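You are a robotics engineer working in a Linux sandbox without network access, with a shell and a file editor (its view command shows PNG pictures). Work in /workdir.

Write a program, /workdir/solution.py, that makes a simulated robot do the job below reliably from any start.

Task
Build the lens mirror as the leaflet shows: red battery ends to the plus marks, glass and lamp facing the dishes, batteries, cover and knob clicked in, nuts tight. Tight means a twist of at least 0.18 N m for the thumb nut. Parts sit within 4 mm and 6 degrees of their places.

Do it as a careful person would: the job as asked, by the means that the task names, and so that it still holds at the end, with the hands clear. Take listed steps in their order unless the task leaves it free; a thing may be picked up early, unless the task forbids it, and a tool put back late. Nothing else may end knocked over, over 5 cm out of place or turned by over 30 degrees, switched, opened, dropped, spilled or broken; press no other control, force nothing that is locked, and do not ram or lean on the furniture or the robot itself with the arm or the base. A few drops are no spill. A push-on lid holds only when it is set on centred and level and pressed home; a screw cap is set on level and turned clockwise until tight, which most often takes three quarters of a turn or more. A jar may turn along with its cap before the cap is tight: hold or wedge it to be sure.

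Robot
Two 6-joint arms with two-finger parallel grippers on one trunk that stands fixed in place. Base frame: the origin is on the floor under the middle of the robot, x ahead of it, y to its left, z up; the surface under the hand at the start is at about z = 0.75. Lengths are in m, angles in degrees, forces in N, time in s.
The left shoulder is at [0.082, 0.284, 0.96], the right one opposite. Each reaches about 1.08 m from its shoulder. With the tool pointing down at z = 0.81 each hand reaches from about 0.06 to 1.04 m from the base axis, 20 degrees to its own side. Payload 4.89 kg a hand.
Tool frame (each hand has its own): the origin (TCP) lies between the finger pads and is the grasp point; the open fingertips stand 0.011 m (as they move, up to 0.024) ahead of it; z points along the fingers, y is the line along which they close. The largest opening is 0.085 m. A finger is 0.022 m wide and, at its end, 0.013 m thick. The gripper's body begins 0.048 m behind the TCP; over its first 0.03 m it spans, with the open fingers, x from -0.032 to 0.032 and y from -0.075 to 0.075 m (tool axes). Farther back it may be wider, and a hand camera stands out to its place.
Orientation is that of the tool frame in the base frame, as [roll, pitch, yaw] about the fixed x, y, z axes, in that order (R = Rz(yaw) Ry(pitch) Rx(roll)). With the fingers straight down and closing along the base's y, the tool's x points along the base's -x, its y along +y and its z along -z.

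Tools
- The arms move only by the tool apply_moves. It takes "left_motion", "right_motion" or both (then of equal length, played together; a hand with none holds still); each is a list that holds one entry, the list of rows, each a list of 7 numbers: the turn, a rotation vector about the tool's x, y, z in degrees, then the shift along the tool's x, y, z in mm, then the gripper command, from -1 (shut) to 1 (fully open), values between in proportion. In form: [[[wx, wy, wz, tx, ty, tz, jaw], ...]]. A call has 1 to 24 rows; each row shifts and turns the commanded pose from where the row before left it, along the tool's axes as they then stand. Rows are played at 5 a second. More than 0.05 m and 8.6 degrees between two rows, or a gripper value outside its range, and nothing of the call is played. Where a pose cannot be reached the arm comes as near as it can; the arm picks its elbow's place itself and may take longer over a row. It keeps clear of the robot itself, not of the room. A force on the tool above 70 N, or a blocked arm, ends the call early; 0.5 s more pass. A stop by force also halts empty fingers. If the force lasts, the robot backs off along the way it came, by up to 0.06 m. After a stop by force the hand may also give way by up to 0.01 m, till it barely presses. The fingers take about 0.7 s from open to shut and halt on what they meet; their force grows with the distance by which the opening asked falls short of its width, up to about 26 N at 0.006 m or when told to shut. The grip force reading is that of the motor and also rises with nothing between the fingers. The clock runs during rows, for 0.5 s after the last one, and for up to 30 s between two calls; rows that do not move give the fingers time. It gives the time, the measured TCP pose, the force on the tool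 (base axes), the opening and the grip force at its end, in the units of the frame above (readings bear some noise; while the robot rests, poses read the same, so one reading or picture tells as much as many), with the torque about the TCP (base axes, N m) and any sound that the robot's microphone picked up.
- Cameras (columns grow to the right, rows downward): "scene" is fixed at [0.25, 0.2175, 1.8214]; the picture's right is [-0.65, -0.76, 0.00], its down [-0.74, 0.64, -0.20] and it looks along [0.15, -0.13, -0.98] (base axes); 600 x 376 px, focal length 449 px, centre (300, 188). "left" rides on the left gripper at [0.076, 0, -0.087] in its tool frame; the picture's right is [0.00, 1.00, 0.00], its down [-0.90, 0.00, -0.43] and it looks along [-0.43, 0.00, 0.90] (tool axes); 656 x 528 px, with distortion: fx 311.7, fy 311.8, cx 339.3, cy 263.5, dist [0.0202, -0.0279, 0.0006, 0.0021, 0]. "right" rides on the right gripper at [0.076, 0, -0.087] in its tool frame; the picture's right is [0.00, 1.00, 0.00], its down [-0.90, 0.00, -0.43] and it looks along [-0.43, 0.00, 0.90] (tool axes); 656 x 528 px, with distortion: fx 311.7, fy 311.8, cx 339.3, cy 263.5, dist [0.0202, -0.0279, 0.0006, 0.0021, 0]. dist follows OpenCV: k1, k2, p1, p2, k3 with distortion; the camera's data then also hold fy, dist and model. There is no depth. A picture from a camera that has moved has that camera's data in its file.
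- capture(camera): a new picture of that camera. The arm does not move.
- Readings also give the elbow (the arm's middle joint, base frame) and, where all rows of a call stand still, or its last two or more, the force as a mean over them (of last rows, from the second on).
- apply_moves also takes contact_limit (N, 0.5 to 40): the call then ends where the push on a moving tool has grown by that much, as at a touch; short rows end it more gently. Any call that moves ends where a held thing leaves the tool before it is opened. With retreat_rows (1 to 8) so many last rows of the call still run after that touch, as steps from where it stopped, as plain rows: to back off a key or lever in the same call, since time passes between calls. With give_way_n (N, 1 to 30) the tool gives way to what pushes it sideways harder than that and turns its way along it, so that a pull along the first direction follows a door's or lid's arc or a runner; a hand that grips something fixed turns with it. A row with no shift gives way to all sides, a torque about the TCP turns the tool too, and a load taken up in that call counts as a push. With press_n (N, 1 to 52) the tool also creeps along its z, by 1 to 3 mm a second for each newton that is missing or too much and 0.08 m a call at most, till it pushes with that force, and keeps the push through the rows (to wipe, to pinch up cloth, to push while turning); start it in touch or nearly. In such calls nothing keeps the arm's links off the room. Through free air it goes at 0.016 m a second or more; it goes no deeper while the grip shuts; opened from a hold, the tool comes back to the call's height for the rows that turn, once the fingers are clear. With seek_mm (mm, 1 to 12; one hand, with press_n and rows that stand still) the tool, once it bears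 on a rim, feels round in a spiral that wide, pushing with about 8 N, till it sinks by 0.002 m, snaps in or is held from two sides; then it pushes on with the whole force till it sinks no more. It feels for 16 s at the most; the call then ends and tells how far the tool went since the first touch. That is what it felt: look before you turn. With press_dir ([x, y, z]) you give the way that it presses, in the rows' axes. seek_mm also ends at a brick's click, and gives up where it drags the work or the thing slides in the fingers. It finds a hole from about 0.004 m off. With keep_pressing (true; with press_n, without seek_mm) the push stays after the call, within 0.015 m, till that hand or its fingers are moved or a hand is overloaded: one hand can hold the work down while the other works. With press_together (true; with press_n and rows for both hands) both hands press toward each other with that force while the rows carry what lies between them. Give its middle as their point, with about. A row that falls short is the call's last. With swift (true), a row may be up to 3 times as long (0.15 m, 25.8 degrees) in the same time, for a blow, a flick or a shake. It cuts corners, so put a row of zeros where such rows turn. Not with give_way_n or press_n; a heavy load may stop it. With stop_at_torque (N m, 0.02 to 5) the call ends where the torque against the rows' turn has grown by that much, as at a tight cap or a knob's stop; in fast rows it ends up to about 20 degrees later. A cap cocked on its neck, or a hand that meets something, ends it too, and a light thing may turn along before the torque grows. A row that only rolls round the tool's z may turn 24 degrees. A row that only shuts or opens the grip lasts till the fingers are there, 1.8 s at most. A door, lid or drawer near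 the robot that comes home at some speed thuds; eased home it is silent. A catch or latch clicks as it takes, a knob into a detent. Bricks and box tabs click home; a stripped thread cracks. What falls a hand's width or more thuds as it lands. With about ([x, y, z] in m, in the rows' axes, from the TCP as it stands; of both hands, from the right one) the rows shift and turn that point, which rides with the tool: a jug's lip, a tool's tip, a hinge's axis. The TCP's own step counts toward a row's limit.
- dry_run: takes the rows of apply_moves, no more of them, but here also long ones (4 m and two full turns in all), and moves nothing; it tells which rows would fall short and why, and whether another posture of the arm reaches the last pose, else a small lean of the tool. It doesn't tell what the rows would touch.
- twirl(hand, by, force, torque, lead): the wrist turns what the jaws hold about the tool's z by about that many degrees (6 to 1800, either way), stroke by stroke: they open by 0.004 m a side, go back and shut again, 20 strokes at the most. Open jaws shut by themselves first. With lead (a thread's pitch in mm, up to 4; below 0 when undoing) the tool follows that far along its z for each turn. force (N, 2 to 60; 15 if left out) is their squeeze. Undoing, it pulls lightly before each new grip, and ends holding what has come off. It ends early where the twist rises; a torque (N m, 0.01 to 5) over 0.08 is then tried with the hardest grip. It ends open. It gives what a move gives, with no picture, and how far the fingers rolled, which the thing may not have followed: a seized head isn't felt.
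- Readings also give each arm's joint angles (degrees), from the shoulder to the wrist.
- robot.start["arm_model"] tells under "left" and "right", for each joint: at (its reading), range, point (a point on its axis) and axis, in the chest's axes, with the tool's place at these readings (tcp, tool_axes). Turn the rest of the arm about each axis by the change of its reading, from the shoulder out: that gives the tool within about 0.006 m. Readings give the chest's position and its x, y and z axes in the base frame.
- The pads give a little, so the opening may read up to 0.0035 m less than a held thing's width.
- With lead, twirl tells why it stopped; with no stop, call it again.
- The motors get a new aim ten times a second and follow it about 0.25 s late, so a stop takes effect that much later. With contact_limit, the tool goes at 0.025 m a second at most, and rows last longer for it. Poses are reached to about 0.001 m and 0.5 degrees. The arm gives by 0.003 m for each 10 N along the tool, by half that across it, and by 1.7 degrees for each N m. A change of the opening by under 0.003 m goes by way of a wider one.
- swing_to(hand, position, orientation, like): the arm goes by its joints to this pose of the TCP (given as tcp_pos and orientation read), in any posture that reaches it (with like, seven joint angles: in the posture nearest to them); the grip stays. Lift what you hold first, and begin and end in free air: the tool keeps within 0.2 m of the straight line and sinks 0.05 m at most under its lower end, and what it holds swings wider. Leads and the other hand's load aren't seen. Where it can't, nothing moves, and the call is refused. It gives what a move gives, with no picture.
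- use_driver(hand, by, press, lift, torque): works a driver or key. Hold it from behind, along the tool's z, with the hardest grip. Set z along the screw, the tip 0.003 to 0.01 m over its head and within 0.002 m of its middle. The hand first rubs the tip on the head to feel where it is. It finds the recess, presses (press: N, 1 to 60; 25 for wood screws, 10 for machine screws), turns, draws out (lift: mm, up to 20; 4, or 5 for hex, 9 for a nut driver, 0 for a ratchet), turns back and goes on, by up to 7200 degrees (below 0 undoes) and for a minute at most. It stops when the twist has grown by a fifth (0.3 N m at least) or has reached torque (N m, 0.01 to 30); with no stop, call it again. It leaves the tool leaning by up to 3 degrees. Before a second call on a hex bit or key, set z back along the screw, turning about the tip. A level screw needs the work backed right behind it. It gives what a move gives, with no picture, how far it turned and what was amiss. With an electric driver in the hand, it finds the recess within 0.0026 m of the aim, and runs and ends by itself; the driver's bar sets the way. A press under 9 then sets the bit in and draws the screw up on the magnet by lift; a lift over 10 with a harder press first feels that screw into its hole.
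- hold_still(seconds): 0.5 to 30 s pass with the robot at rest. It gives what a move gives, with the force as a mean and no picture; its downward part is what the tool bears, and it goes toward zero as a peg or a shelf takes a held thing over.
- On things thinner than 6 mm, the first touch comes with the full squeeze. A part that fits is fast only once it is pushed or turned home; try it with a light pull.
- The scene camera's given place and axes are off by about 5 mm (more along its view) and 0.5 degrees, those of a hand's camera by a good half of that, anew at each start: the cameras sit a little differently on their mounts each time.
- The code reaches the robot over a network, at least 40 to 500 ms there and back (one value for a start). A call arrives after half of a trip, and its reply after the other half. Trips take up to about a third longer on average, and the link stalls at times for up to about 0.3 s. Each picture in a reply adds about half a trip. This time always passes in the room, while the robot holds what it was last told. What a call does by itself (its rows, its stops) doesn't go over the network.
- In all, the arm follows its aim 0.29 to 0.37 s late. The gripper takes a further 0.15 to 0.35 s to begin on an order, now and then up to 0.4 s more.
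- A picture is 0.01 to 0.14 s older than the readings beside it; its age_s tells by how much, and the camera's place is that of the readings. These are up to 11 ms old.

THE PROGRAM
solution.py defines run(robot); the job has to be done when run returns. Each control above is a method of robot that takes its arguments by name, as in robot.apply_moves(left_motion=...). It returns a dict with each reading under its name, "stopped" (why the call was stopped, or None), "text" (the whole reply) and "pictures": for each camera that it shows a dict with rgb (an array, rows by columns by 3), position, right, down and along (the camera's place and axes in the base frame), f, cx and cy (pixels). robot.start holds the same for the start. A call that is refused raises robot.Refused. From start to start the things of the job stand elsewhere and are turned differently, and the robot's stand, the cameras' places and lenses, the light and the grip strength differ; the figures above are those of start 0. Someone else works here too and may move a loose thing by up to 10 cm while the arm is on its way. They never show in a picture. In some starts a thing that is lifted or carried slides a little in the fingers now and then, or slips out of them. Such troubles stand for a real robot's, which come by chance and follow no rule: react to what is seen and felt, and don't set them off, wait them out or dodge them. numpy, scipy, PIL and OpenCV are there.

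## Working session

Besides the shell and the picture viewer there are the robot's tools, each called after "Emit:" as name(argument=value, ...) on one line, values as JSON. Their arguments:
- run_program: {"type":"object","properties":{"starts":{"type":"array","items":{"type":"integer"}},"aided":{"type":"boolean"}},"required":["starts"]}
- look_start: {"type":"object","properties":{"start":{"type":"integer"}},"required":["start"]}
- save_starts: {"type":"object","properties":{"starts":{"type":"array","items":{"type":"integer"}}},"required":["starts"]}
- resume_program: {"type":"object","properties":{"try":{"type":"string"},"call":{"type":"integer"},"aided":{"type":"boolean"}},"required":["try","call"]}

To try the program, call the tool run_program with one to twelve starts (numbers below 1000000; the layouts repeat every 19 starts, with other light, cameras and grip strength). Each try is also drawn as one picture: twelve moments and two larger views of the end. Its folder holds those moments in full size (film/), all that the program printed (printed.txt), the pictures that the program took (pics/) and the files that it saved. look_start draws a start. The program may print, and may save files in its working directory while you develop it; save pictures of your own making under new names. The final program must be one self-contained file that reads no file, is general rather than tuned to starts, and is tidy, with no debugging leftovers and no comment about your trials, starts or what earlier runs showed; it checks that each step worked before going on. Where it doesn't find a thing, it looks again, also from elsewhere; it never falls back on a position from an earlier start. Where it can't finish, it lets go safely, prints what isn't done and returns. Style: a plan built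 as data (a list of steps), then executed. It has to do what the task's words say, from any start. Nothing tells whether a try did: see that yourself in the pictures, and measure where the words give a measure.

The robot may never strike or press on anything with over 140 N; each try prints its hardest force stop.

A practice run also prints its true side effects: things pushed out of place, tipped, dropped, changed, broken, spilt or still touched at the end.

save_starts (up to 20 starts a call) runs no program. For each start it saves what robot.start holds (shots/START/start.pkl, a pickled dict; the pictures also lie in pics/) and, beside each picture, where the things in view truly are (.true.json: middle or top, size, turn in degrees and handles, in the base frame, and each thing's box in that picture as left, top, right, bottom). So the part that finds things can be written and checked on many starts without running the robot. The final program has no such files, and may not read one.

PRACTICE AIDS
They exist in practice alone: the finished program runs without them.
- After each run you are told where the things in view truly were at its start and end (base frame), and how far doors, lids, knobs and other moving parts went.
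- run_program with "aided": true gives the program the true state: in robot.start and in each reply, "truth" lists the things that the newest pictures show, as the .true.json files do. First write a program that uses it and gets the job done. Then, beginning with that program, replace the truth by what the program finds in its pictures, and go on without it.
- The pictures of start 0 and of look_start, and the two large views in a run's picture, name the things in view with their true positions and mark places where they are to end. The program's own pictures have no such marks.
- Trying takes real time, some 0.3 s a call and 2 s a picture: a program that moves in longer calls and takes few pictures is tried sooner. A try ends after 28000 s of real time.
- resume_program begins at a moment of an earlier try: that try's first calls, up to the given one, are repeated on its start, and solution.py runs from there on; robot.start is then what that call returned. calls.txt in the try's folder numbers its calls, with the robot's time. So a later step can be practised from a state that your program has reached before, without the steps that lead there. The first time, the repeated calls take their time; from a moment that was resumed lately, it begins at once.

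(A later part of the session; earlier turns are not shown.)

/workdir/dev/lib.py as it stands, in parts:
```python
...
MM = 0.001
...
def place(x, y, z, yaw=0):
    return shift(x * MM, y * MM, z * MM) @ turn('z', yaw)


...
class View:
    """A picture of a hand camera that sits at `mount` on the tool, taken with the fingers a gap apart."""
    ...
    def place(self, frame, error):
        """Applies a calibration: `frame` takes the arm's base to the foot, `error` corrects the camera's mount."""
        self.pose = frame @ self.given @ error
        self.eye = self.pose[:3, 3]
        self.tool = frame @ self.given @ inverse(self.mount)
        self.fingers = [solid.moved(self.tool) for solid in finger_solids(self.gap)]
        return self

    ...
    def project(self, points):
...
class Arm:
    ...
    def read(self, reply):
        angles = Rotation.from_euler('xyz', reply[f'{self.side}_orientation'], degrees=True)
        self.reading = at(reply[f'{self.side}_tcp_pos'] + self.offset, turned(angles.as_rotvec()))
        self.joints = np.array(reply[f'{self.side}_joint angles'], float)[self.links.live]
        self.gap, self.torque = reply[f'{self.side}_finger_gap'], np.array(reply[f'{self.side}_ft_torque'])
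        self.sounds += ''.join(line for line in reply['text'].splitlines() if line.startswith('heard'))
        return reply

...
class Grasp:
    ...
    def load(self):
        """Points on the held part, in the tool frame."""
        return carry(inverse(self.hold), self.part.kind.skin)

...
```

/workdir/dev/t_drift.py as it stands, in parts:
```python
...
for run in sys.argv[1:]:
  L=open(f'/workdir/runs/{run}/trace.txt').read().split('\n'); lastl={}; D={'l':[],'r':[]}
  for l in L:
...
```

Emit:
run_program(starts=[19,20,21,22,23,24,25,26,27,28,29,30])

```text
start 19: the program ran to its end; ended at 1580 s after 738 calls; force stops 0; side effects: none; picture: runs/017_start19/film.png
truly, at the start (base frame, m): grooved post middle [0.518, 0.284, 0.853], turned -90.0 degrees; lens dish middle [0.368, -0.33, 0.758], turned -101.0 degrees; grooved post middle [0.518, 0.214, 0.853], turned -90.0 degrees; lens dish middle [0.296, 0.026, 0.762], turned 116.0 degrees; round mirror middle [0.518, -0.183, 0.819], turned -90.0 degrees; lamp bar middle [0.481, -0.277, 0.763], turned 91.0 degrees; battery middle [0.447, 0.398, 0.757], turned -158.0 degrees; battery middle [0.31, 0.116, 0.763], turned 71.0 degrees; battery middle [0.517, 0.003, 0.763], turned -171.0 degrees; thumb nut middle [0.616, 0.028, 0.757], turned 40.0 degrees; thumb nut middle [0.478, 0.221, 0.763], turned -144.0 degrees; battery cover middle [0.358, 0.415, 0.758], turned -132.0 degrees; dimmer knob middle [0.44, -0.201, 0.763], turned -171.0 degrees; mirror leaflet middle [0.807, -0.009, 0.883], turned -95.0 degrees; mirror foot middle [0.423, 0.029, 0.775], turned -90.0 degrees; mirror board middle [0.433, 0.029, 0.766], turned -90.0 degrees
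truly, at the end (base frame, m): grooved post middle [0.419, -0.043, 0.857], turned 89.0 degrees; lens dish middle [0.382, 0.077, 0.786], turned -48.0 degrees; grooved post middle [0.42, 0.101, 0.857], turned -92.0 degrees; lens dish middle [0.381, -0.019, 0.786], turned 61.0 degrees; round mirror middle [0.42, 0.028, 0.859], turned -90.0 degrees; lamp bar middle [0.417, 0.028, 0.933], turned -90.0 degrees; thumb nut middle [0.419, -0.047, 0.947], turned -3.0 degrees; thumb nut middle [0.42, 0.105, 0.947], turned 169.0 degrees; battery cover middle [0.458, 0.029, 0.79], turned 90.0 degrees; dimmer knob middle [0.381, 0.029, 0.792], turned -126.0 degrees; bottle brush middle [0.428, -0.495, 0.812], turned -90.0 degrees; short peg middle [0.468, -0.54, 0.78], turned -90.0 degrees; long peg middle [0.543, -0.555, 0.795], turned -90.0 degrees; washed cap middle [0.361, -0.555, 0.767], turned -90.0 degrees; long peg middle [0.543, -0.495, 0.795], turned -90.0 degrees; washed cap middle [0.361, -0.495, 0.767], turned -90.0 degrees
truly, parts that move: brown mailer right inner wall turns from 90 (shut) to 0 (open) degrees: -0 at the start, -0 to -0 on the way, -0 at the end
done: middle battery
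done: left battery
done: right battery
  battery cover: the cover is no longer where it was
done: battery cover
done: dimmer knob
done: blue dish
done: green dish
done: right post
done: left post
done: mirror
done: lamp bar
done: right nut
done: left nut
the lens mirror is built

start 20: the program ran to its end; ended at 1769 s after 783 calls; force stops 0; side effects: none; picture: runs/017_start20/film.png
truly, at the start (base frame, m): grooved post middle [0.468, 0.284, 0.853], turned -90.0 degrees; lens dish middle [0.252, -0.015, 0.764], turned 136.0 degrees; grooved post middle [0.468, 0.214, 0.853], turned -90.0 degrees; lens dish middle [0.567, -0.114, 0.758], turned 164.0 degrees; round mirror middle [0.468, -0.183, 0.819], turned -90.0 degrees; lamp bar middle [0.405, -0.303, 0.76], turned 6.0 degrees; battery middle [0.373, 0.396, 0.757], turned -94.0 degrees; battery middle [0.281, 0.285, 0.763], turned 98.0 degrees; battery middle [0.594, 0.135, 0.757], turned 167.0 degrees; thumb nut middle [0.216, 0.092, 0.757], turned 126.0 degrees; thumb nut middle [0.262, 0.412, 0.757], turned 157.0 degrees; battery cover middle [0.451, 0.373, 0.762], turned 63.0 degrees; dimmer knob middle [0.505, -0.216, 0.763], turned 157.0 degrees; wipes box middle [0.413, 0.53, 0.758], turned -95.0 degrees; mirror leaflet middle [0.742, 0.076, 0.883], turned -81.0 degrees; mirror foot middle [0.373, 0.029, 0.775], turned -90.0 degrees
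truly, at the end (base frame, m): grooved post middle [0.369, -0.042, 0.857], turned 89.0 degrees; lens dish middle [0.331, 0.078, 0.786], turned 104.0 degrees; grooved post middle [0.369, 0.102, 0.857], turned -92.0 degrees; lens dish middle [0.33, -0.018, 0.786], turned -166.0 degrees; round mirror middle [0.369, 0.03, 0.859], turned -90.0 degrees; lamp bar middle [0.366, 0.029, 0.933], turned -90.0 degrees; thumb nut middle [0.368, -0.047, 0.947], turned 93.0 degrees; thumb nut middle [0.369, 0.106, 0.947], turned 109.0 degrees; battery cover middle [0.408, 0.03, 0.79], turned 90.0 degrees; dimmer knob middle [0.331, 0.03, 0.792], turned -157.0 degrees; bottle brush middle [0.378, -0.495, 0.812], turned -90.0 degrees; long peg middle [0.493, -0.555, 0.795], turned -90.0 degrees; short peg middle [0.418, -0.54, 0.78], turned -90.0 degrees; long peg middle [0.493, -0.495, 0.795], turned -90.0 degrees; wipes box middle [0.413, 0.53, 0.758], turned -95.0 degrees; long peg middle [0.493, -0.435, 0.795], turned -90.0 degrees
truly, parts that move: brown mailer right inner wall turns from 90 (shut) to 0 (open) degrees: -0 at the start, -0 to -0 on the way, -0 at the end; brown mailer right wall top turns from 90 (shut) to 0 (open) degrees: -0 at the start, -0 to -0 on the way, -0 at the end
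done: middle battery
done: left battery
done: right battery
done: battery cover
done: dimmer knob
done: blue dish
done: green dish
  right post: the post does not keep still in the fingers
done: right post
done: left post
done: mirror
done: lamp bar
done: right nut
done: left nut
the lens mirror is built

start 21: the program ran to its end; ended at 1886 s after 705 calls; force stops 0; side effects: none; picture: runs/017_start21/film.png
truly, at the start (base frame, m): grooved post middle [0.518, 0.284, 0.853], turned -90.0 degrees; lens dish middle [0.31, 0.057, 0.764], turned -140.0 degrees; grooved post middle [0.518, 0.214, 0.853], turned -90.0 degrees; lens dish middle [0.411, -0.147, 0.764], turned -43.0 degrees; round mirror middle [0.518, -0.183, 0.819], turned -90.0 degrees; lamp bar middle [0.616, -0.023, 0.76], turned 51.0 degrees; battery middle [0.399, 0.282, 0.763], turned -156.0 degrees; battery middle [0.533, 0.133, 0.763], turned -65.0 degrees; battery middle [0.307, 0.319, 0.763], turned -180.0 degrees; thumb nut middle [0.489, 0.323, 0.763], turned 94.0 degrees; thumb nut middle [0.322, -0.074, 0.763], turned -74.0 degrees; battery cover middle [0.581, 0.27, 0.762], turned -103.0 degrees; dimmer knob middle [0.321, -0.17, 0.763], turned -23.0 degrees; wipes box middle [0.463, 0.53, 0.758], turned -95.0 degrees; mirror foot middle [0.423, 0.029, 0.775], turned -90.0 degrees; mirror board middle [0.433, 0.029, 0.766], turned -90.0 degrees
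truly, at the end (base frame, m): grooved post middle [0.419, -0.042, 0.857], turned 89.0 degrees; lens dish middle [0.381, 0.077, 0.786], turned -151.0 degrees; grooved post middle [0.419, 0.102, 0.857], turned -92.0 degrees; lens dish middle [0.381, -0.018, 0.786], turned -30.0 degrees; round mirror middle [0.419, 0.029, 0.859], turned -90.0 degrees; lamp bar middle [0.417, 0.03, 0.933], turned -90.0 degrees; thumb nut middle [0.419, 0.106, 0.947], turned 29.0 degrees; thumb nut middle [0.419, -0.047, 0.947], turned -105.0 degrees; battery cover middle [0.458, 0.029, 0.79], turned 90.0 degrees; dimmer knob middle [0.381, 0.03, 0.792], turned -10.0 degrees; bottle brush middle [0.428, -0.495, 0.812], turned -90.0 degrees; short peg middle [0.468, -0.54, 0.78], turned -90.0 degrees; long peg middle [0.543, -0.555, 0.795], turned -90.0 degrees; washed cap middle [0.361, -0.555, 0.767], turned -90.0 degrees; long peg middle [0.543, -0.495, 0.795], turned -90.0 degrees; washed cap middle [0.361, -0.495, 0.767], turned -90.0 degrees
truly, parts that move: brown mailer right inner wall turns from 90 (shut) to 0 (open) degrees: -0 at the start, -0 to -0 on the way, -0 at the end
done: middle battery
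done: left battery
done: right battery
done: battery cover
done: dimmer knob
done: blue dish
done: green dish
done: right post
done: left post
done: mirror
done: lamp bar
done: right nut
done: left nut
the lens mirror is built

start 22: the program ran to its end; ended at 1613 s after 714 calls; force stops 0; side effects: none; picture: runs/017_start22/film.png
truly, at the start (base frame, m): grooved post middle [0.468, 0.284, 0.853], turned -90.0 degrees; lens dish middle [0.228, 0.137, 0.758], turned 62.0 degrees; grooved post middle [0.468, 0.214, 0.853], turned -90.0 degrees; lens dish middle [0.534, -0.134, 0.758], turned -24.0 degrees; round mirror middle [0.468, -0.183, 0.819], turned -90.0 degrees; lamp bar middle [0.344, -0.181, 0.763], turned -66.0 degrees; battery middle [0.42, 0.336, 0.763], turned -47.0 degrees; battery middle [0.488, 0.082, 0.763], turned -124.0 degrees; battery middle [0.402, 0.235, 0.763], turned 81.0 degrees; thumb nut middle [0.238, 0.214, 0.757], turned -159.0 degrees; thumb nut middle [0.56, -0.06, 0.757], turned 68.0 degrees; battery cover middle [0.537, 0.163, 0.762], turned -179.0 degrees; dimmer knob middle [0.248, -0.028, 0.761], turned 154.0 degrees; mirror leaflet middle [0.709, 0.057, 0.883], turned -95.0 degrees; wipes box middle [0.413, 0.53, 0.758], turned -95.0 degrees; mirror foot middle [0.373, 0.029, 0.775], turned -90.0 degrees
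truly, at the end (base frame, m): grooved post middle [0.369, -0.043, 0.857], turned 89.0 degrees; lens dish middle [0.332, 0.077, 0.786], turned 21.0 degrees; grooved post middle [0.37, 0.101, 0.857], turned -92.0 degrees; lens dish middle [0.331, -0.019, 0.786], turned -44.0 degrees; round mirror middle [0.369, 0.029, 0.859], turned -90.0 degrees; lamp bar middle [0.366, 0.028, 0.933], turned -90.0 degrees; thumb nut middle [0.37, 0.105, 0.947], turned 152.0 degrees; thumb nut middle [0.369, -0.047, 0.947], turned 51.0 degrees; battery cover middle [0.408, 0.029, 0.79], turned 89.0 degrees; dimmer knob middle [0.331, 0.029, 0.792], turned 154.0 degrees; bottle brush middle [0.378, -0.495, 0.812], turned -90.0 degrees; long peg middle [0.493, -0.555, 0.795], turned -90.0 degrees; short peg middle [0.418, -0.54, 0.78], turned -90.0 degrees; long peg middle [0.493, -0.495, 0.795], turned -90.0 degrees; wipes box middle [0.413, 0.53, 0.758], turned -95.0 degrees; long peg middle [0.493, -0.435, 0.795], turned -90.0 degrees
truly, parts that move: brown mailer right inner wall turns from 90 (shut) to 0 (open) degrees: -0 at the start, -0 to -0 on the way, -0 at the end
done: middle battery
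done: left battery
done: right battery
done: battery cover
done: dimmer knob
done: blue dish
done: green dish
done: right post
done: left post
done: mirror
done: lamp bar
done: right nut
done: left nut
the lens mirror is built

start 23: the program ran to its end; ended at 1501 s after 714 calls; force stops 0; side effects: none; picture: runs/017_start23/film.png
truly, at the start (base frame, m): grooved post middle [0.568, 0.234, 0.853], turned -90.0 degrees; lens dish middle [0.338, -0.209, 0.761], turned 118.0 degrees; grooved post middle [0.568, 0.164, 0.853], turned -90.0 degrees; lens dish middle [0.632, -0.238, 0.758], turned 42.0 degrees; round mirror middle [0.568, -0.233, 0.819], turned -90.0 degrees; lamp bar middle [0.476, -0.233, 0.763], turned -90.0 degrees; battery middle [0.583, 0.312, 0.757], turned -109.0 degrees; battery middle [0.653, 0.243, 0.757], turned 9.0 degrees; battery middle [0.439, 0.315, 0.757], turned -19.0 degrees; thumb nut middle [0.577, 0.073, 0.763], turned -85.0 degrees; thumb nut middle [0.637, -0.147, 0.757], turned 70.0 degrees; battery cover middle [0.506, 0.223, 0.764], turned 76.0 degrees; dimmer knob middle [0.336, -0.278, 0.757], turned 6.0 degrees; long peg middle [0.593, -0.485, 0.795], turned -90.0 degrees; long peg middle [0.593, -0.545, 0.795], turned -90.0 degrees; short peg middle [0.518, -0.5, 0.78], turned -90.0 degrees
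truly, at the end (base frame, m): grooved post middle [0.469, -0.092, 0.857], turned 89.0 degrees; lens dish middle [0.432, 0.028, 0.786], turned 90.0 degrees; grooved post middle [0.469, 0.052, 0.857], turned -92.0 degrees; lens dish middle [0.432, -0.068, 0.786], turned 12.0 degrees; round mirror middle [0.469, -0.021, 0.859], turned -90.0 degrees; lamp bar middle [0.467, -0.021, 0.933], turned -90.0 degrees; thumb nut middle [0.469, -0.097, 0.947], turned -121.0 degrees; thumb nut middle [0.47, 0.056, 0.947], turned 65.0 degrees; battery cover middle [0.508, -0.02, 0.79], turned 90.0 degrees; dimmer knob middle [0.431, -0.02, 0.792], turned 65.0 degrees; bottle brush middle [0.478, -0.545, 0.812], turned -90.0 degrees; washed cap middle [0.411, -0.545, 0.767], turned -90.0 degrees; washed cap middle [0.411, -0.605, 0.767], turned -90.0 degrees; washed cap middle [0.411, -0.485, 0.767], turned -90.0 degrees; short peg middle [0.518, -0.59, 0.78], turned -90.0 degrees; short peg middle [0.518, -0.5, 0.78], turned -90.0 degrees
truly, parts that move: brown mailer right inner wall turns from 90 (shut) to 0 (open) degrees: -0 at the start, -0 to -0 on the way, -0 at the end; brown mailer right wall top turns from 90 (shut) to 0 (open) degrees: -0 at the start, -0 to -0 on the way, -0 at the end
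done: middle battery
done: left battery
done: right battery
done: battery cover
done: dimmer knob
done: blue dish
done: green dish
done: right post
done: left post
done: mirror
done: lamp bar
done: right nut
done: left nut
the lens mirror is built

start 24: the program ran to its end; ended at 1671 s after 726 calls; force stops 0; side effects: none; picture: runs/017_start24/film.png
truly, at the start (base frame, m): grooved post middle [0.518, 0.184, 0.853], turned -90.0 degrees; lens dish middle [0.579, -0.315, 0.761], turned 129.0 degrees; grooved post middle [0.518, 0.114, 0.853], turned -90.0 degrees; lens dish middle [0.604, -0.135, 0.758], turned -81.0 degrees; round mirror middle [0.518, -0.283, 0.819], turned -90.0 degrees; lamp bar middle [0.384, -0.247, 0.763], turned 146.0 degrees; battery middle [0.363, 0.094, 0.763], turned -103.0 degrees; battery middle [0.529, 0.01, 0.763], turned 3.0 degrees; battery middle [0.606, 0.127, 0.757], turned 68.0 degrees; thumb nut middle [0.28, 0.064, 0.757], turned -98.0 degrees; thumb nut middle [0.478, 0.274, 0.757], turned 101.0 degrees; battery cover middle [0.366, 0.28, 0.761], turned 44.0 degrees; dimmer knob middle [0.339, -0.384, 0.762], turned -163.0 degrees; mirror leaflet middle [0.75, -0.187, 0.883], turned -90.0 degrees; wipes box middle [0.463, 0.43, 0.758], turned -95.0 degrees; long peg middle [0.543, -0.535, 0.795], turned -90.0 degrees
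truly, at the end (base frame, m): grooved post middle [0.419, -0.143, 0.857], turned 89.0 degrees; lens dish middle [0.382, -0.023, 0.786], turned 163.0 degrees; grooved post middle [0.42, 0.001, 0.857], turned -92.0 degrees; lens dish middle [0.382, -0.119, 0.786], turned -65.0 degrees; round mirror middle [0.42, -0.071, 0.859], turned -90.0 degrees; lamp bar middle [0.417, -0.07, 0.933], turned -90.0 degrees; thumb nut middle [0.42, 0.005, 0.947], turned -137.0 degrees; thumb nut middle [0.419, -0.147, 0.947], turned 14.0 degrees; battery cover middle [0.458, -0.071, 0.79], turned 90.0 degrees; dimmer knob middle [0.381, -0.071, 0.792], turned -74.0 degrees; bottle brush middle [0.428, -0.595, 0.812], turned -90.0 degrees; short peg middle [0.468, -0.55, 0.78], turned -90.0 degrees; long peg middle [0.543, -0.535, 0.795], turned -90.0 degrees; long peg middle [0.543, -0.595, 0.795], turned -90.0 degrees; washed cap middle [0.361, -0.535, 0.767], turned -90.0 degrees; short peg middle [0.468, -0.64, 0.78], turned -90.0 degrees
truly, parts that move: brown mailer right inner wall turns from 90 (shut) to 0 (open) degrees: -0 at the start, -0 to -0 on the way, -0 at the end; brown mailer right wall top turns from 90 (shut) to 0 (open) degrees: -0 at the start, -0 to -0 on the way, -0 at the end; brown mailer right outer wall turns from 90 (shut) to 0 (open) degrees: -0 at the start, -0 to -0 on the way, -0 at the end
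done: middle battery
done: left battery
done: right battery
done: battery cover
done: dimmer knob
done: blue dish
done: green dish
done: right post
done: left post
done: mirror
done: lamp bar
done: right nut
done: left nut
the lens mirror is built

start 25: the program ran to its end; ended at 1785 s after 751 calls; force stops 0; side effects: none; picture: runs/017_start25/film.png
truly, at the start (base frame, m): grooved post middle [0.568, 0.184, 0.853], turned -90.0 degrees; lens dish middle [0.341, -0.042, 0.761], turned 93.0 degrees; grooved post middle [0.568, 0.114, 0.853], turned -90.0 degrees; lens dish middle [0.591, 0.035, 0.764], turned -144.0 degrees; round mirror middle [0.568, -0.283, 0.819], turned -90.0 degrees; lamp bar middle [0.456, -0.425, 0.757], turned 176.0 degrees; battery middle [0.501, 0.224, 0.763], turned 97.0 degrees; battery middle [0.502, 0.29, 0.757], turned 1.0 degrees; battery middle [0.568, -0.06, 0.763], turned 175.0 degrees; thumb nut middle [0.438, 0.232, 0.763], turned -124.0 degrees; thumb nut middle [0.635, 0.162, 0.757], turned -124.0 degrees; battery cover middle [0.622, -0.157, 0.763], turned -97.0 degrees; dimmer knob middle [0.601, -0.238, 0.763], turned 5.0 degrees; mirror foot middle [0.473, -0.071, 0.775], turned -90.0 degrees; mirror board middle [0.483, -0.071, 0.766], turned -90.0 degrees; mirror leaflet middle [0.84, -0.061, 0.883], turned -99.0 degrees
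truly, at the end (base frame, m): grooved post middle [0.469, -0.143, 0.857], turned 88.0 degrees; lens dish middle [0.431, -0.023, 0.786], turned 61.0 degrees; grooved post middle [0.47, 0.001, 0.857], turned -92.0 degrees; lens dish middle [0.431, -0.119, 0.786], turned -157.0 degrees; round mirror middle [0.47, -0.071, 0.859], turned -90.0 degrees; lamp bar middle [0.467, -0.07, 0.933], turned -90.0 degrees; thumb nut middle [0.469, -0.147, 0.947], turned 177.0 degrees; thumb nut middle [0.47, 0.005, 0.947], turned -169.0 degrees; battery cover middle [0.508, -0.071, 0.79], turned -90.0 degrees; dimmer knob middle [0.431, -0.071, 0.792], turned 33.0 degrees; bottle brush middle [0.478, -0.595, 0.812], turned -90.0 degrees; washed cap middle [0.411, -0.535, 0.767], turned -90.0 degrees; washed cap middle [0.411, -0.595, 0.767], turned -90.0 degrees; short peg middle [0.518, -0.55, 0.78], turned -90.0 degrees; washed cap middle [0.411, -0.655, 0.767], turned -90.0 degrees; short peg middle [0.518, -0.64, 0.78], turned -90.0 degrees
truly, parts that move: brown mailer right inner wall turns from 90 (shut) to 0 (open) degrees: -0 at the start, -0 to -0 on the way, -0 at the end; brown mailer right wall top turns from 90 (shut) to 0 (open) degrees: -0 at the start, -0 to -0 on the way, -0 at the end; brown mailer right outer wall turns from 90 (shut) to 0 (open) degrees: -0 at the start, -0 to -0 on the way, -0 at the end
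done: middle battery
done: left battery
done: right battery
  battery cover: the cover is no longer where it was
done: battery cover
done: dimmer knob
done: blue dish
done: green dish
done: right post
done: left post
done: mirror
done: lamp bar
done: right nut
done: left nut
the lens mirror is built

start 26: the program ran to its end; ended at 2035 s after 923 calls; force stops 0; side effects: none; picture: runs/017_start26/film.png
truly, at the start (base frame, m): grooved post middle [0.568, 0.134, 0.853], turned -90.0 degrees; lens dish middle [0.329, -0.4, 0.758], turned 12.0 degrees; grooved post middle [0.568, 0.064, 0.853], turned -90.0 degrees; lens dish middle [0.34, -0.194, 0.761], turned -124.0 degrees; round mirror middle [0.568, -0.333, 0.819], turned -90.0 degrees; lamp bar middle [0.476, -0.333, 0.763], turned -90.0 degrees; battery middle [0.419, 0.208, 0.76], turned 7.0 degrees; battery middle [0.606, 0.212, 0.757], turned -108.0 degrees; battery middle [0.49, 0.168, 0.763], turned 35.0 degrees; thumb nut middle [0.441, 0.276, 0.757], turned 133.0 degrees; thumb nut middle [0.319, 0.09, 0.757], turned -122.0 degrees; battery cover middle [0.627, -0.099, 0.763], turned -62.0 degrees; dimmer knob middle [0.328, -0.258, 0.757], turned -100.0 degrees; mirror leaflet middle [0.819, -0.163, 0.883], turned -81.0 degrees; wipes box middle [0.513, 0.38, 0.758], turned -95.0 degrees; mirror foot middle [0.473, -0.121, 0.775], turned -90.0 degrees
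truly, at the end (base frame, m): grooved post middle [0.469, -0.193, 0.857], turned 88.0 degrees; lens dish middle [0.433, -0.072, 0.786], turned 71.0 degrees; grooved post middle [0.47, -0.049, 0.857], turned -92.0 degrees; lens dish middle [0.431, -0.169, 0.786], turned -141.0 degrees; round mirror middle [0.469, -0.121, 0.859], turned -90.0 degrees; lamp bar middle [0.467, -0.121, 0.933], turned -90.0 degrees; thumb nut middle [0.47, -0.045, 0.947], turned 70.0 degrees; thumb nut middle [0.469, -0.197, 0.947], turned -172.0 degrees; battery cover middle [0.509, -0.121, 0.79], turned -90.0 degrees; dimmer knob middle [0.432, -0.121, 0.792], turned -101.0 degrees; bottle brush middle [0.478, -0.645, 0.812], turned -90.0 degrees; washed cap middle [0.411, -0.585, 0.767], turned -90.0 degrees; short peg middle [0.518, -0.6, 0.78], turned -90.0 degrees; washed cap middle [0.411, -0.645, 0.767], turned -90.0 degrees; brown mailer right outer wall middle [0.446, 0.567, 0.751], turned to -0.0 degrees (shut 90.0, open 0.0); brown mailer right inner wall middle [0.446, 0.504, 0.751], turned to -0.0 degrees (shut 90.0, open 0.0)
truly, parts that move: brown mailer right outer wall turns from 90 (shut) to 0 (open) degrees: -0 at the start, -0 to -0 on the way, -0 at the end; brown mailer right wall top turns from 90 (shut) to 0 (open) degrees: -0 at the start, -0 to -0 on the way, -0 at the end; brown mailer right front ear turns from 90 (shut) to 0 (open) degrees: -0 at the start, -0 to -0 on the way, -0 at the end; brown mailer right inner wall turns from 90 (shut) to 0 (open) degrees: -0 at the start, -0 to -0 on the way, -0 at the end
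  middle battery: the battery did not come up with the fingers
done: middle battery
  left battery: the left hand was stopped on its way (stopped in row 15 (left hand): the held thing left the tool; the commanded pose is now the measured one)
done: left battery
done: right battery
done: battery cover
done: dimmer knob
done: blue dish
done: green dish
done: right post
  left post: the post is not to be made out in the fingers
  the post is not to be made out in the fingers
done: left post
done: mirror
  lamp bar: the right hand was stopped on its way (stopped in row 10 (right hand): the held thing left the tool; the commanded pose is now the measured one)
done: lamp bar
done: right nut
done: left nut
the lens mirror is built

start 27: the program ran to its end; ended at 1522 s after 736 calls; force stops 0; side effects: none; picture: runs/017_start27/film.png
truly, at the start (base frame, m): grooved post middle [0.518, 0.284, 0.853], turned -90.0 degrees; lens dish middle [0.575, -0.246, 0.761], turned -65.0 degrees; grooved post middle [0.518, 0.214, 0.853], turned -90.0 degrees; lens dish middle [0.26, -0.112, 0.758], turned -71.0 degrees; round mirror middle [0.518, -0.183, 0.819], turned -90.0 degrees; lamp bar middle [0.441, -0.306, 0.757], turned -171.0 degrees; battery middle [0.269, 0.138, 0.757], turned 135.0 degrees; battery middle [0.277, 0.31, 0.757], turned 43.0 degrees; battery middle [0.278, -0.035, 0.757], turned 83.0 degrees; thumb nut middle [0.586, 0.096, 0.757], turned 22.0 degrees; thumb nut middle [0.345, 0.19, 0.763], turned -90.0 degrees; battery cover middle [0.451, 0.309, 0.764], turned 108.0 degrees; dimmer knob middle [0.268, -0.267, 0.757], turned -107.0 degrees; mirror leaflet middle [0.772, -0.095, 0.883], turned -105.0 degrees; mirror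 foot middle [0.423, 0.029, 0.775], turned -90.0 degrees; mirror board middle [0.433, 0.029, 0.766], turned -90.0 degrees
truly, at the end (base frame, m): grooved post middle [0.419, -0.043, 0.857], turned 88.0 degrees; lens dish middle [0.381, 0.077, 0.786], turned -18.0 degrees; grooved post middle [0.42, 0.101, 0.857], turned -92.0 degrees; lens dish middle [0.38, -0.018, 0.786], turned -77.0 degrees; round mirror middle [0.419, 0.029, 0.859], turned -90.0 degrees; lamp bar middle [0.416, 0.028, 0.933], turned -90.0 degrees; thumb nut middle [0.419, -0.047, 0.947], turned -35.0 degrees; thumb nut middle [0.42, 0.105, 0.947], turned -121.0 degrees; battery cover middle [0.458, 0.029, 0.79], turned 89.0 degrees; dimmer knob middle [0.381, 0.029, 0.792], turned -78.0 degrees; bottle brush middle [0.428, -0.495, 0.812], turned -90.0 degrees; short peg middle [0.468, -0.54, 0.78], turned -90.0 degrees; long peg middle [0.543, -0.555, 0.795], turned -90.0 degrees; washed cap middle [0.361, -0.555, 0.767], turned -90.0 degrees; long peg middle [0.543, -0.495, 0.795], turned -90.0 degrees; washed cap middle [0.361, -0.495, 0.767], turned -90.0 degrees
truly, parts that move: brown mailer right inner wall turns from 90 (shut) to 0 (open) degrees: -0 at the start, -0 to -0 on the way, -0 at the end
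done: middle battery
done: left battery
done: right battery
done: battery cover
done: dimmer knob
done: blue dish
done: green dish
done: right post
done: left post
done: mirror
done: lamp bar
done: right nut
done: left nut
the lens mirror is built

start 28: the program ran to its end; ended at 1582 s after 686 calls; force stops 0; side effects: none; picture: runs/017_start28/film.png
truly, at the start (base frame, m): grooved post middle [0.518, 0.184, 0.853], turned -90.0 degrees; lens dish middle [0.62, -0.201, 0.758], turned 34.0 degrees; grooved post middle [0.518, 0.114, 0.853], turned -90.0 degrees; lens dish middle [0.58, -0.024, 0.758], turned -78.0 degrees; round mirror middle [0.518, -0.283, 0.819], turned -90.0 degrees; lamp bar middle [0.426, -0.283, 0.763], turned -90.0 degrees; battery middle [0.47, 0.053, 0.763], turned 89.0 degrees; battery middle [0.276, -0.028, 0.757], turned -89.0 degrees; battery middle [0.324, 0.26, 0.757], turned 93.0 degrees; thumb nut middle [0.317, -0.157, 0.763], turned 81.0 degrees; thumb nut middle [0.283, -0.214, 0.757], turned 150.0 degrees; battery cover middle [0.438, 0.229, 0.764], turned 54.0 degrees; dimmer knob middle [0.473, -0.309, 0.763], turned -36.0 degrees; mirror leaflet middle [0.799, -0.145, 0.883], turned -80.0 degrees; mirror board middle [0.433, -0.071, 0.766], turned -90.0 degrees; mirror foot middle [0.423, -0.071, 0.775], turned -90.0 degrees
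truly, at the end (base frame, m): grooved post middle [0.419, 0.001, 0.857], turned -92.0 degrees; lens dish middle [0.382, -0.023, 0.786], turned 47.0 degrees; grooved post middle [0.419, -0.143, 0.857], turned 89.0 degrees; lens dish middle [0.381, -0.119, 0.786], turned -123.0 degrees; round mirror middle [0.419, -0.071, 0.859], turned -90.0 degrees; lamp bar middle [0.416, -0.071, 0.933], turned -90.0 degrees; thumb nut middle [0.419, -0.148, 0.947], turned 50.0 degrees; thumb nut middle [0.419, 0.005, 0.947], turned 132.0 degrees; battery cover middle [0.458, -0.071, 0.79], turned 90.0 degrees; dimmer knob middle [0.381, -0.071, 0.792], turned 9.0 degrees; bottle brush middle [0.428, -0.595, 0.812], turned -90.0 degrees; short peg middle [0.468, -0.55, 0.78], turned -90.0 degrees; long peg middle [0.543, -0.535, 0.795], turned -90.0 degrees; long peg middle [0.543, -0.595, 0.795], turned -90.0 degrees; washed cap middle [0.361, -0.535, 0.767], turned -90.0 degrees; short peg middle [0.468, -0.64, 0.78], turned -90.0 degrees
truly, parts that move: brown mailer right inner wall turns from 90 (shut) to 0 (open) degrees: -0 at the start, -0 to -0 on the way, -0 at the end; brown mailer right wall top turns from 90 (shut) to 0 (open) degrees: -0 at the start, -0 to -0 on the way, -0 at the end; brown mailer right outer wall turns from 90 (shut) to 0 (open) degrees: -0 at the start, -0 to -0 on the way, -0 at the end
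done: middle battery
done: left battery
done: right battery
done: battery cover
done: dimmer knob
done: blue dish
done: green dish
done: right post
done: left post
done: mirror
done: lamp bar
done: right nut
done: left nut
the lens mirror is built

start 29: the program ran to its end; ended at 1960 s after 789 calls; force stops 0; side effects: none; picture: runs/017_start29/film.png
truly, at the start (base frame, m): grooved post middle [0.618, 0.234, 0.853], turned -90.0 degrees; lens dish middle [0.676, -0.143, 0.761], turned 130.0 degrees; grooved post middle [0.618, 0.164, 0.853], turned -90.0 degrees; lens dish middle [0.396, -0.259, 0.762], turned 37.0 degrees; round mirror middle [0.618, -0.233, 0.819], turned -90.0 degrees; lamp bar middle [0.488, -0.238, 0.763], turned 103.0 degrees; battery middle [0.391, 0.244, 0.757], turned -178.0 degrees; battery middle [0.569, 0.21, 0.763], turned 71.0 degrees; battery middle [0.709, 0.047, 0.757], turned 34.0 degrees; thumb nut middle [0.372, 0.072, 0.757], turned 180.0 degrees; thumb nut middle [0.38, 0.16, 0.757], turned -107.0 degrees; battery cover middle [0.394, -0.087, 0.763], turned -76.0 degrees; dimmer knob middle [0.382, -0.395, 0.757], turned -164.0 degrees; mirror foot middle [0.523, -0.021, 0.775], turned -90.0 degrees; mirror board middle [0.533, -0.021, 0.766], turned -90.0 degrees; long peg middle [0.643, -0.485, 0.795], turned -90.0 degrees
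truly, at the end (base frame, m): grooved post middle [0.518, -0.093, 0.858], turned 89.0 degrees; lens dish middle [0.482, 0.027, 0.786], turned 173.0 degrees; grooved post middle [0.519, 0.05, 0.858], turned -92.0 degrees; lens dish middle [0.481, -0.07, 0.786], turned 48.0 degrees; round mirror middle [0.518, -0.021, 0.859], turned -90.0 degrees; lamp bar middle [0.515, -0.021, 0.933], turned -90.0 degrees; thumb nut middle [0.519, 0.054, 0.947], turned 144.0 degrees; thumb nut middle [0.517, -0.097, 0.947], turned -152.0 degrees; battery cover middle [0.558, -0.022, 0.79], turned -91.0 degrees; dimmer knob middle [0.481, -0.021, 0.792], turned -119.0 degrees; bottle brush middle [0.528, -0.545, 0.812], turned -90.0 degrees; washed cap middle [0.461, -0.545, 0.767], turned -90.0 degrees; washed cap middle [0.461, -0.605, 0.767], turned -90.0 degrees; washed cap middle [0.461, -0.485, 0.767], turned -90.0 degrees; short peg middle [0.568, -0.59, 0.78], turned -90.0 degrees; brown mailer right inner wall middle [0.496, 0.604, 0.751], turned to -0.0 degrees (shut 90.0, open 0.0)
truly, parts that move: brown mailer right inner wall turns from 90 (shut) to 0 (open) degrees: -0 at the start, -0 to -0 on the way, -0 at the end; brown mailer right wall top turns from 90 (shut) to 0 (open) degrees: -0 at the start, -0 to -0 on the way, -0 at the end
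done: middle battery
done: left battery
  right battery: the left hand was stopped on its way (stopped in row 11 (left hand): the held thing left the tool; the commanded pose is now the measured one)
done: right battery
done: battery cover
done: dimmer knob
done: blue dish
done: green dish
done: right post
done: left post
done: mirror
done: lamp bar
done: right nut
done: left nut
not done: left post

start 30: the program ran to its end; ended at 1544 s after 710 calls; force stops 0; side effects: none; picture: runs/017_start30/film.png
truly, at the start (base frame, m): grooved post middle [0.518, 0.234, 0.853], turned -90.0 degrees; lens dish middle [0.396, -0.263, 0.764], turned -16.0 degrees; grooved post middle [0.518, 0.164, 0.853], turned -90.0 degrees; lens dish middle [0.558, -0.072, 0.764], turned 49.0 degrees; round mirror middle [0.518, -0.233, 0.819], turned -90.0 degrees; lamp bar middle [0.459, -0.26, 0.763], turned 83.0 degrees; battery middle [0.253, 0.008, 0.757], turned 53.0 degrees; battery middle [0.328, 0.326, 0.757], turned -112.0 degrees; battery middle [0.269, 0.155, 0.757], turned 175.0 degrees; thumb nut middle [0.535, 0.32, 0.757], turned -138.0 degrees; thumb nut middle [0.314, 0.244, 0.763], turned 94.0 degrees; battery cover middle [0.656, 0.167, 0.758], turned 47.0 degrees; dimmer knob middle [0.566, -0.212, 0.762], turned 8.0 degrees; mirror leaflet middle [0.717, -0.156, 0.883], turned -93.0 degrees; long peg middle [0.543, -0.485, 0.795], turned -90.0 degrees; wipes box middle [0.463, 0.48, 0.758], turned -95.0 degrees
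truly, at the end (base frame, m): grooved post middle [0.419, -0.093, 0.857], turned 89.0 degrees; lens dish middle [0.381, 0.027, 0.786], turned 24.0 degrees; grooved post middle [0.42, 0.051, 0.857], turned -92.0 degrees; lens dish middle [0.381, -0.068, 0.786], turned 20.0 degrees; round mirror middle [0.419, -0.021, 0.859], turned -90.0 degrees; lamp bar middle [0.416, -0.021, 0.933], turned -90.0 degrees; thumb nut middle [0.419, -0.097, 0.947], turned 145.0 degrees; thumb nut middle [0.42, 0.055, 0.947], turned 29.0 degrees; battery cover middle [0.458, -0.021, 0.79], turned 90.0 degrees; dimmer knob middle [0.381, -0.021, 0.792], turned 22.0 degrees; bottle brush middle [0.428, -0.545, 0.812], turned -90.0 degrees; short peg middle [0.468, -0.59, 0.78], turned -90.0 degrees; short peg middle [0.468, -0.5, 0.78], turned -90.0 degrees; long peg middle [0.543, -0.545, 0.795], turned -90.0 degrees; long peg middle [0.543, -0.605, 0.795], turned -90.0 degrees; washed cap middle [0.361, -0.545, 0.767], turned -90.0 degrees
truly, parts that move: brown mailer right inner wall turns from 90 (shut) to 0 (open) degrees: -0 at the start, -0 to -0 on the way, -0 at the end
done: middle battery
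done: left battery
done: right battery
done: battery cover
done: dimmer knob
done: blue dish
done: green dish
done: right post
done: left post
done: mirror
done: lamp bar
done: right nut
done: left nut
the lens mirror is built
```

```bash
cd /workdir; cp -r src backup/src_017; cat > dev/audit.py <<'EOF'
import sys,re,glob,pickle,cv2,numpy as np
from lib import *
runs=sorted(glob.glob(f'/workdir/runs/{sys.argv[1]}_start*'),key=lambda r:int(r.split('start')[1]))
tiles=[]
for r in runs:
    t=open(r+'/trace.txt').read()
    steps=re.split(r'STEP ',t)[1:]
    snaps={}
    for s in steps:
        n=s.split('\n')[0]; snaps[n]=snaps.get(n,0)+s.count('snap')
    print(r[-11:], 'wrung',re.findall(r'WRUNG ([\d.]+)',t), 'snaps',[v for k,v in snaps.items() if 'batt' in k or 'knob' in k], 'other snaps',sum(v for k,v in snaps.items() if not('batt' in k or 'knob' in k)), 'heard',sorted(set(re.findall(r"heard: ([a-z ,]+)",t))), t.strip().split('\n')[-1])
    D=[(f,pickle.load(open(f,'rb'))) for f in sorted(glob.glob(r+'/v*.pkl'))]
    def top(step,pts,size):
        f,d=[(f,d) for f,d in D if d['step']==step][-1]
        pic=dict(d['picture'],rgb=cv2.imread(f[:-3]+'png')[:,:,::-1]); v=View(pic,d['mount'],d['gap']).place(d['frame'],d['error'])
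        x0,x1,y0,y1,z=pts
        g=np.stack(np.meshgrid(np.linspace(x1,x0,size[0]),np.linspace(y1,y0,size[1]),[z],indexing='ij'),-1)[:,:,0]*MM
        return cv2.remap(v.pixels,v.project(g).astype(np.float32),None,cv2.INTER_CUBIC)[:,:,::-1]
    a=top('right battery',(-75,75,-95,95,-5),(200,253)); b=top('green dish',(-75,75,-95,95,4),(200,253))
    tile=np.ascontiguousarray(np.hstack([a,b])); cv2.putText(tile,r.split('start')[1],(3,16),0,0.6,(0,0,255),2); tiles.append(tile)
while len(tiles)%3: tiles.append(tiles[0]*0)
cv2.imwrite('/workdir/tmp/audit.png',np.vstack([np.hstack(tiles[i:i+3]) for i in range(0,len(tiles),3)]))
EOF
cd dev; python audit.py 017; awk '/STEP review/{f=1} f' ../runs/017_start29/trace.txt | grep -E "FIT post|pic" | cut -c1-250; grep -E "FIT post" ../runs/017_start29/trace.txt | tail -32 | cut -c1-200
```

```text
017_start19 wrung ['0.35', '0.3'] snaps [1, 1, 1, 1, 1] other snaps 0 heard ['snap'] [738 1580] END pics 99 cpu 175
017_start20 wrung ['0.307', '0.317'] snaps [1, 1, 1, 1, 1] other snaps 0 heard ['snap'] [783 1769] END pics 106 cpu 207
017_start21 wrung ['0.32', '0.327'] snaps [1, 1, 1, 1, 1] other snaps 0 heard ['snap'] [705 1885] END pics 95 cpu 215
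017_start22 wrung ['0.303', '0.313'] snaps [1, 1, 1, 1, 1] other snaps 0 heard ['snap'] [714 1613] END pics 95 cpu 168
017_start23 wrung ['0.32', '0.307'] snaps [1, 1, 1, 1, 1] other snaps 0 heard ['snap'] [714 1501] END pics 95 cpu 157
017_start24 wrung ['0.313', '0.31'] snaps [1, 1, 1, 1, 1] other snaps 0 heard ['snap'] [726 1671] END pics 97 cpu 155
017_start25 wrung ['0.237', '0.257'] snaps [1, 1, 1, 1, 1] other snaps 0 heard ['snap'] [751 1784] END pics 99 cpu 177
017_start26 wrung ['0.357', '0.303'] snaps [1, 1, 1, 1, 1] other snaps 0 heard ['snap'] [923 2035] END pics 125 cpu 233
017_start27 wrung ['0.277', '0.243'] snaps [1, 1, 1, 1, 1] other snaps 0 heard ['snap'] [736 1522] END pics 95 cpu 155
017_start28 wrung ['0.317', '0.313'] snaps [1, 1, 1, 1, 1] other snaps 0 heard ['snap'] [686 1582] END pics 95 cpu 163
017_start29 wrung ['0.303', '0.287'] snaps [1, 1, 1, 1, 1] other snaps 0 heard ['snap'] [789 1959] END pics 106 cpu 188
017_start30 wrung ['0.35', '0.323'] snaps [1, 1, 1, 1, 1] other snaps 0 heard ['snap'] [710 1544] END pics 96 cpu 174
[782 1945]    pic v105 left drift 0.14
[785 1951]    pic v106 left drift 0.45
[785 1951]   FIT post ['v105', 'v106'] 0.3 [31, 22] [25, 18] 0.81 [-4.3,-72.4,-20.3] [0.3,0.7,179.4] moved [-0.0,-0.0,-0.0] [-0.2,-0.2,-0.1] 
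[785 1951]   FIT post ['v105', 'v106'] 0.3 [29, 22] [23, 18] 0.8 [-4.3,-72.4,-26.3] [0.2,0.6,179.4] moved [-0.0,-0.0,-6.0] [-0.2,-0.2,-0.1] 
[785 1951]   FIT post ['v105', 'v106'] 0.3 [31, 23] [24, 19] 0.8 [-4.3,-72.4,-14.3] [0.3,0.7,179.4] moved [-0.0,-0.0,6.0] [-0.2,-0.3,-0.1] 
[785 1951]   FIT post ['v105', 'v106'] 0.3 [22, 13] [21, 5] 0.74 [-3.9,71.9,-20.2] [0.2,1.3,0.0] moved [0.0,-0.0,-0.0] [-0.0,0.2,0.2] 
[785 1951]   FIT post ['v105', 'v106'] 0.3 [27, 13] [25, 5] 0.75 [-3.9,71.9,-26.2] [0.3,2.3,-0.2] moved [0.0,-0.0,-6.0] [0.1,1.1,-0.0] 
[785 1951]   FIT post ['v105', 'v106'] 0.3 [31, 17] [30, 14] 0.92 [-3.9,71.9,-14.2] [0.2,0.3,0.0] moved [-0.0,-0.0,6.0] [-0.0,-0.9,0.2] 
[789 1959] END pics 106 cpu 188
[511 1074]   FIT post ['v073', 'v074'] 0.3 [108, 93] [98, 68] 0.83 [-4.1,-72.3,-23.0] [-0.3,-0.1,179.8] moved [0.0,-0.0,-2.7] [0.3,-0.2,0.1] 
[511 1074]   FIT post ['v073', 'v074'] 0.3 [111, 97] [109, 76] 0.89 [-4.1,-72.3,-19.2] [-0.1,-0.1,179.8] moved [-0.0,-0.0,1.2] [0.0,-0.1,0.2] 
[555 1171]   FIT post ['v078', 'v079'] 0.3 [54, 79] [45, 57] 0.77 [-4.1,-72.3,-20.3] [-0.2,0.1,180.0] moved [-0.0,0.0,0.2] [-0.0,-0.2,0.1] 
[555 1171]   FIT post ['v078', 'v079'] 0.3 [51, 73] [34, 48] 0.66 [-4.1,-72.3,-26.8] [-0.2,0.0,179.8] moved [-0.0,0.0,-6.4] [-0.1,-0.1,-0.0] 
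[555 1171]   FIT post ['v078', 'v079'] 0.3 [54, 81] [40, 50] 0.67 [-4.1,-72.3,-17.7] [-0.3,0.0,-179.9] moved [-0.0,0.0,2.8] [0.0,-0.1,0.2] 
[555 1171]   FIT post ['v078', 'v079'] 0.3 [79, 80] [66, 50] 0.73 [-3.9,71.9,-20.1] [0.1,-0.2,-0.3] moved [-0.0,-0.0,0.1] [-0.1,-0.2,-0.3] 
[555 1171]   FIT post ['v078', 'v079'] 0.3 [75, 78] [57, 50] 0.7 [-3.9,71.9,-22.8] [-0.1,-0.2,-0.4] moved [-0.0,-0.1,-2.6] [-0.2,-0.2,-0.4] 
[555 1171]   FIT post ['v078', 'v079'] 0.3 [79, 81] [67, 49] 0.72 [-3.9,72.0,-18.4] [0.3,-0.2,-0.4] moved [-0.0,-0.0,1.8] [0.2,-0.2,-0.4] 
[598 1260]   FIT post ['v083', 'v084'] 0.3 [0, 41] [0, 29] 0.71 [-4.1,-72.3,-20.3] [-0.0,-0.0,180.0] moved [-0.0,-0.0,0.0] [-0.1,0.1,0.0] 
[598 1260]   FIT post ['v083', 'v084'] 0.3 [0, 41] [0, 28] 0.68 [-4.1,-72.3,-26.3] [-0.1,-0.1,-180.0] moved [-0.0,-0.0,-6.0] [-0.1,0.2,0.0] 
[598 1260]   FIT post ['v083', 'v084'] 0.3 [0, 41] [0, 28] 0.68 [-4.1,-72.3,-14.3] [-0.0,0.1,-180.0] moved [-0.0,-0.0,6.0] [-0.2,-0.0,0.1] 
[598 1260]   FIT post ['v083', 'v084'] 0.3 [18, 37] [18, 32] 0.91 [-3.9,71.9,-20.1] [-0.2,-0.2,-0.4] moved [-0.0,0.0,-0.0] [-0.3,0.0,-0.1] 
[598 1260]   FIT post ['v083', 'v084'] 0.3 [18, 36] [18, 31] 0.91 [-3.9,71.9,-26.1] [-0.2,-0.2,-0.4] moved [-0.0,0.0,-6.0] [-0.2,0.0,-0.1] 
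[598 1260]   FIT post ['v083', 'v084'] 0.3 [19, 37] [19, 32] 0.91 [-3.9,71.9,-14.1] [-0.2,-0.2,-0.4] moved [-0.0,0.0,6.0] [-0.2,-0.0,-0.1] 
[683 1588]   FIT post ['v093', 'v094'] 0.3 [32, 36] [30, 34] 0.94 [-4.2,-72.3,-20.3] [0.0,0.1,179.9] moved [-0.1,0.0,-0.0] [-0.1,-0.1,-0.1] 
[683 1588]   FIT post ['v093', 'v094'] 0.3 [32, 36] [30, 33] 0.93 [-4.2,-72.3,-26.3] [0.0,0.1,179.8] moved [-0.1,0.0,-6.0] [-0.1,-0.1,-0.2] 
[683 1588]   FIT post ['v093', 'v094'] 0.3 [34, 39] [31, 36] 0.92 [-4.2,-72.3,-14.3] [0.0,0.1,179.8] moved [-0.1,0.0,6.0] [-0.1,-0.1,-0.2] 
[683 1588]   FIT post ['v093', 'v094'] 0.3 [34, 34] [34, 34] 1.0 [-3.9,72.0,-20.1] [-0.1,0.1,0.2] moved [0.0,0.0,0.0] [0.1,0.3,0.6] 
[683 1588]   FIT post ['v093', 'v094'] 0.3 [33, 34] [33, 34] 1.0 [-3.9,72.0,-26.1] [-0.1,0.2,-0.0] moved [0.0,0.0,-6.0] [0.1,0.4,0.4] 
[683 1588]   FIT post ['v093', 'v094'] 0.3 [36, 36] [36, 36] 1.0 [-3.9,72.0,-14.1] [-0.1,0.3,-0.1] moved [0.0,0.0,6.0] [0.0,0.5,0.3] 
[779 1941]   FIT post ['v103', 'v104'] 0.3 [35, 34] [34, 31] 0.94 [-4.3,-72.3,-20.3] [0.1,0.4,179.5] moved [-0.1,0.0,-0.0] [-0.0,-0.3,-0.3] 
[779 1941]   FIT post ['v103', 'v104'] 0.3 [34, 32] [33, 29] 0.94 [-4.3,-72.3,-26.3] [0.1,0.4,179.6] moved [-0.1,0.0,-6.0] [-0.0,-0.3,-0.3] 
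[779 1941]   FIT post ['v103', 'v104'] 0.3 [35, 35] [33, 32] 0.93 [-4.3,-72.3,-14.3] [0.1,0.4,179.6] moved [-0.1,0.0,6.0] [-0.0,-0.3,-0.3] 
[779 1941]   FIT post ['v103', 'v104'] 0.3 [31, 33] [31, 32] 0.98 [-3.9,72.0,-20.1] [0.2,1.2,-0.2] moved [0.0,-0.0,-0.0] [0.4,1.1,-0.4] 
[779 1941]   FIT post ['v103', 'v104'] 0.3 [30, 32] [29, 32] 0.98 [-3.9,72.0,-26.1] [0.3,0.9,-0.3] moved [0.0,-0.0,-6.0] [0.4,0.9,-0.4] 
[779 1941]   FIT post ['v103', 'v104'] 0.3 [32, 34] [32, 34] 1.0 [-3.9,72.0,-14.1] [0.3,0.9,-0.3] moved [0.0,-0.0,6.0] [0.5,0.8,-0.4] 
[785 1951]   FIT post ['v105', 'v106'] 0.3 [31, 22] [25, 18] 0.81 [-4.3,-72.4,-20.3] [0.3,0.7,179.4] moved [-0.0,-0.0,-0.0] [-0.2,-0.2,-0.1] 
[785 1951]   FIT post ['v105', 'v106'] 0.3 [29, 22] [23, 18] 0.8 [-4.3,-72.4,-26.3] [0.2,0.6,179.4] moved [-0.0,-0.0,-6.0] [-0.2,-0.2,-0.1] 
[785 1951]   FIT post ['v105', 'v106'] 0.3 [31, 23] [24, 19] 0.8 [-4.3,-72.4,-14.3] [0.3,0.7,179.4] moved [-0.0,-0.0,6.0] [-0.2,-0.3,-0.1] 
[785 1951]   FIT post ['v105', 'v106'] 0.3 [22, 13] [21, 5] 0.74 [-3.9,71.9,-20.2] [0.2,1.3,0.0] moved [0.0,-0.0,-0.0] [-0.0,0.2,0.2] 
[785 1951]   FIT post ['v105', 'v106'] 0.3 [27, 13] [25, 5] 0.75 [-3.9,71.9,-26.2] [0.3,2.3,-0.2] moved [0.0,-0.0,-6.0] [0.1,1.1,-0.0] 
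[785 1951]   FIT post ['v105', 'v106'] 0.3 [31, 17] [30, 14] 0.92 [-3.9,71.9,-14.2] [0.2,0.3,0.0] moved [-0.0,-0.0,6.0] [-0.0,-0.9,0.2] 
```

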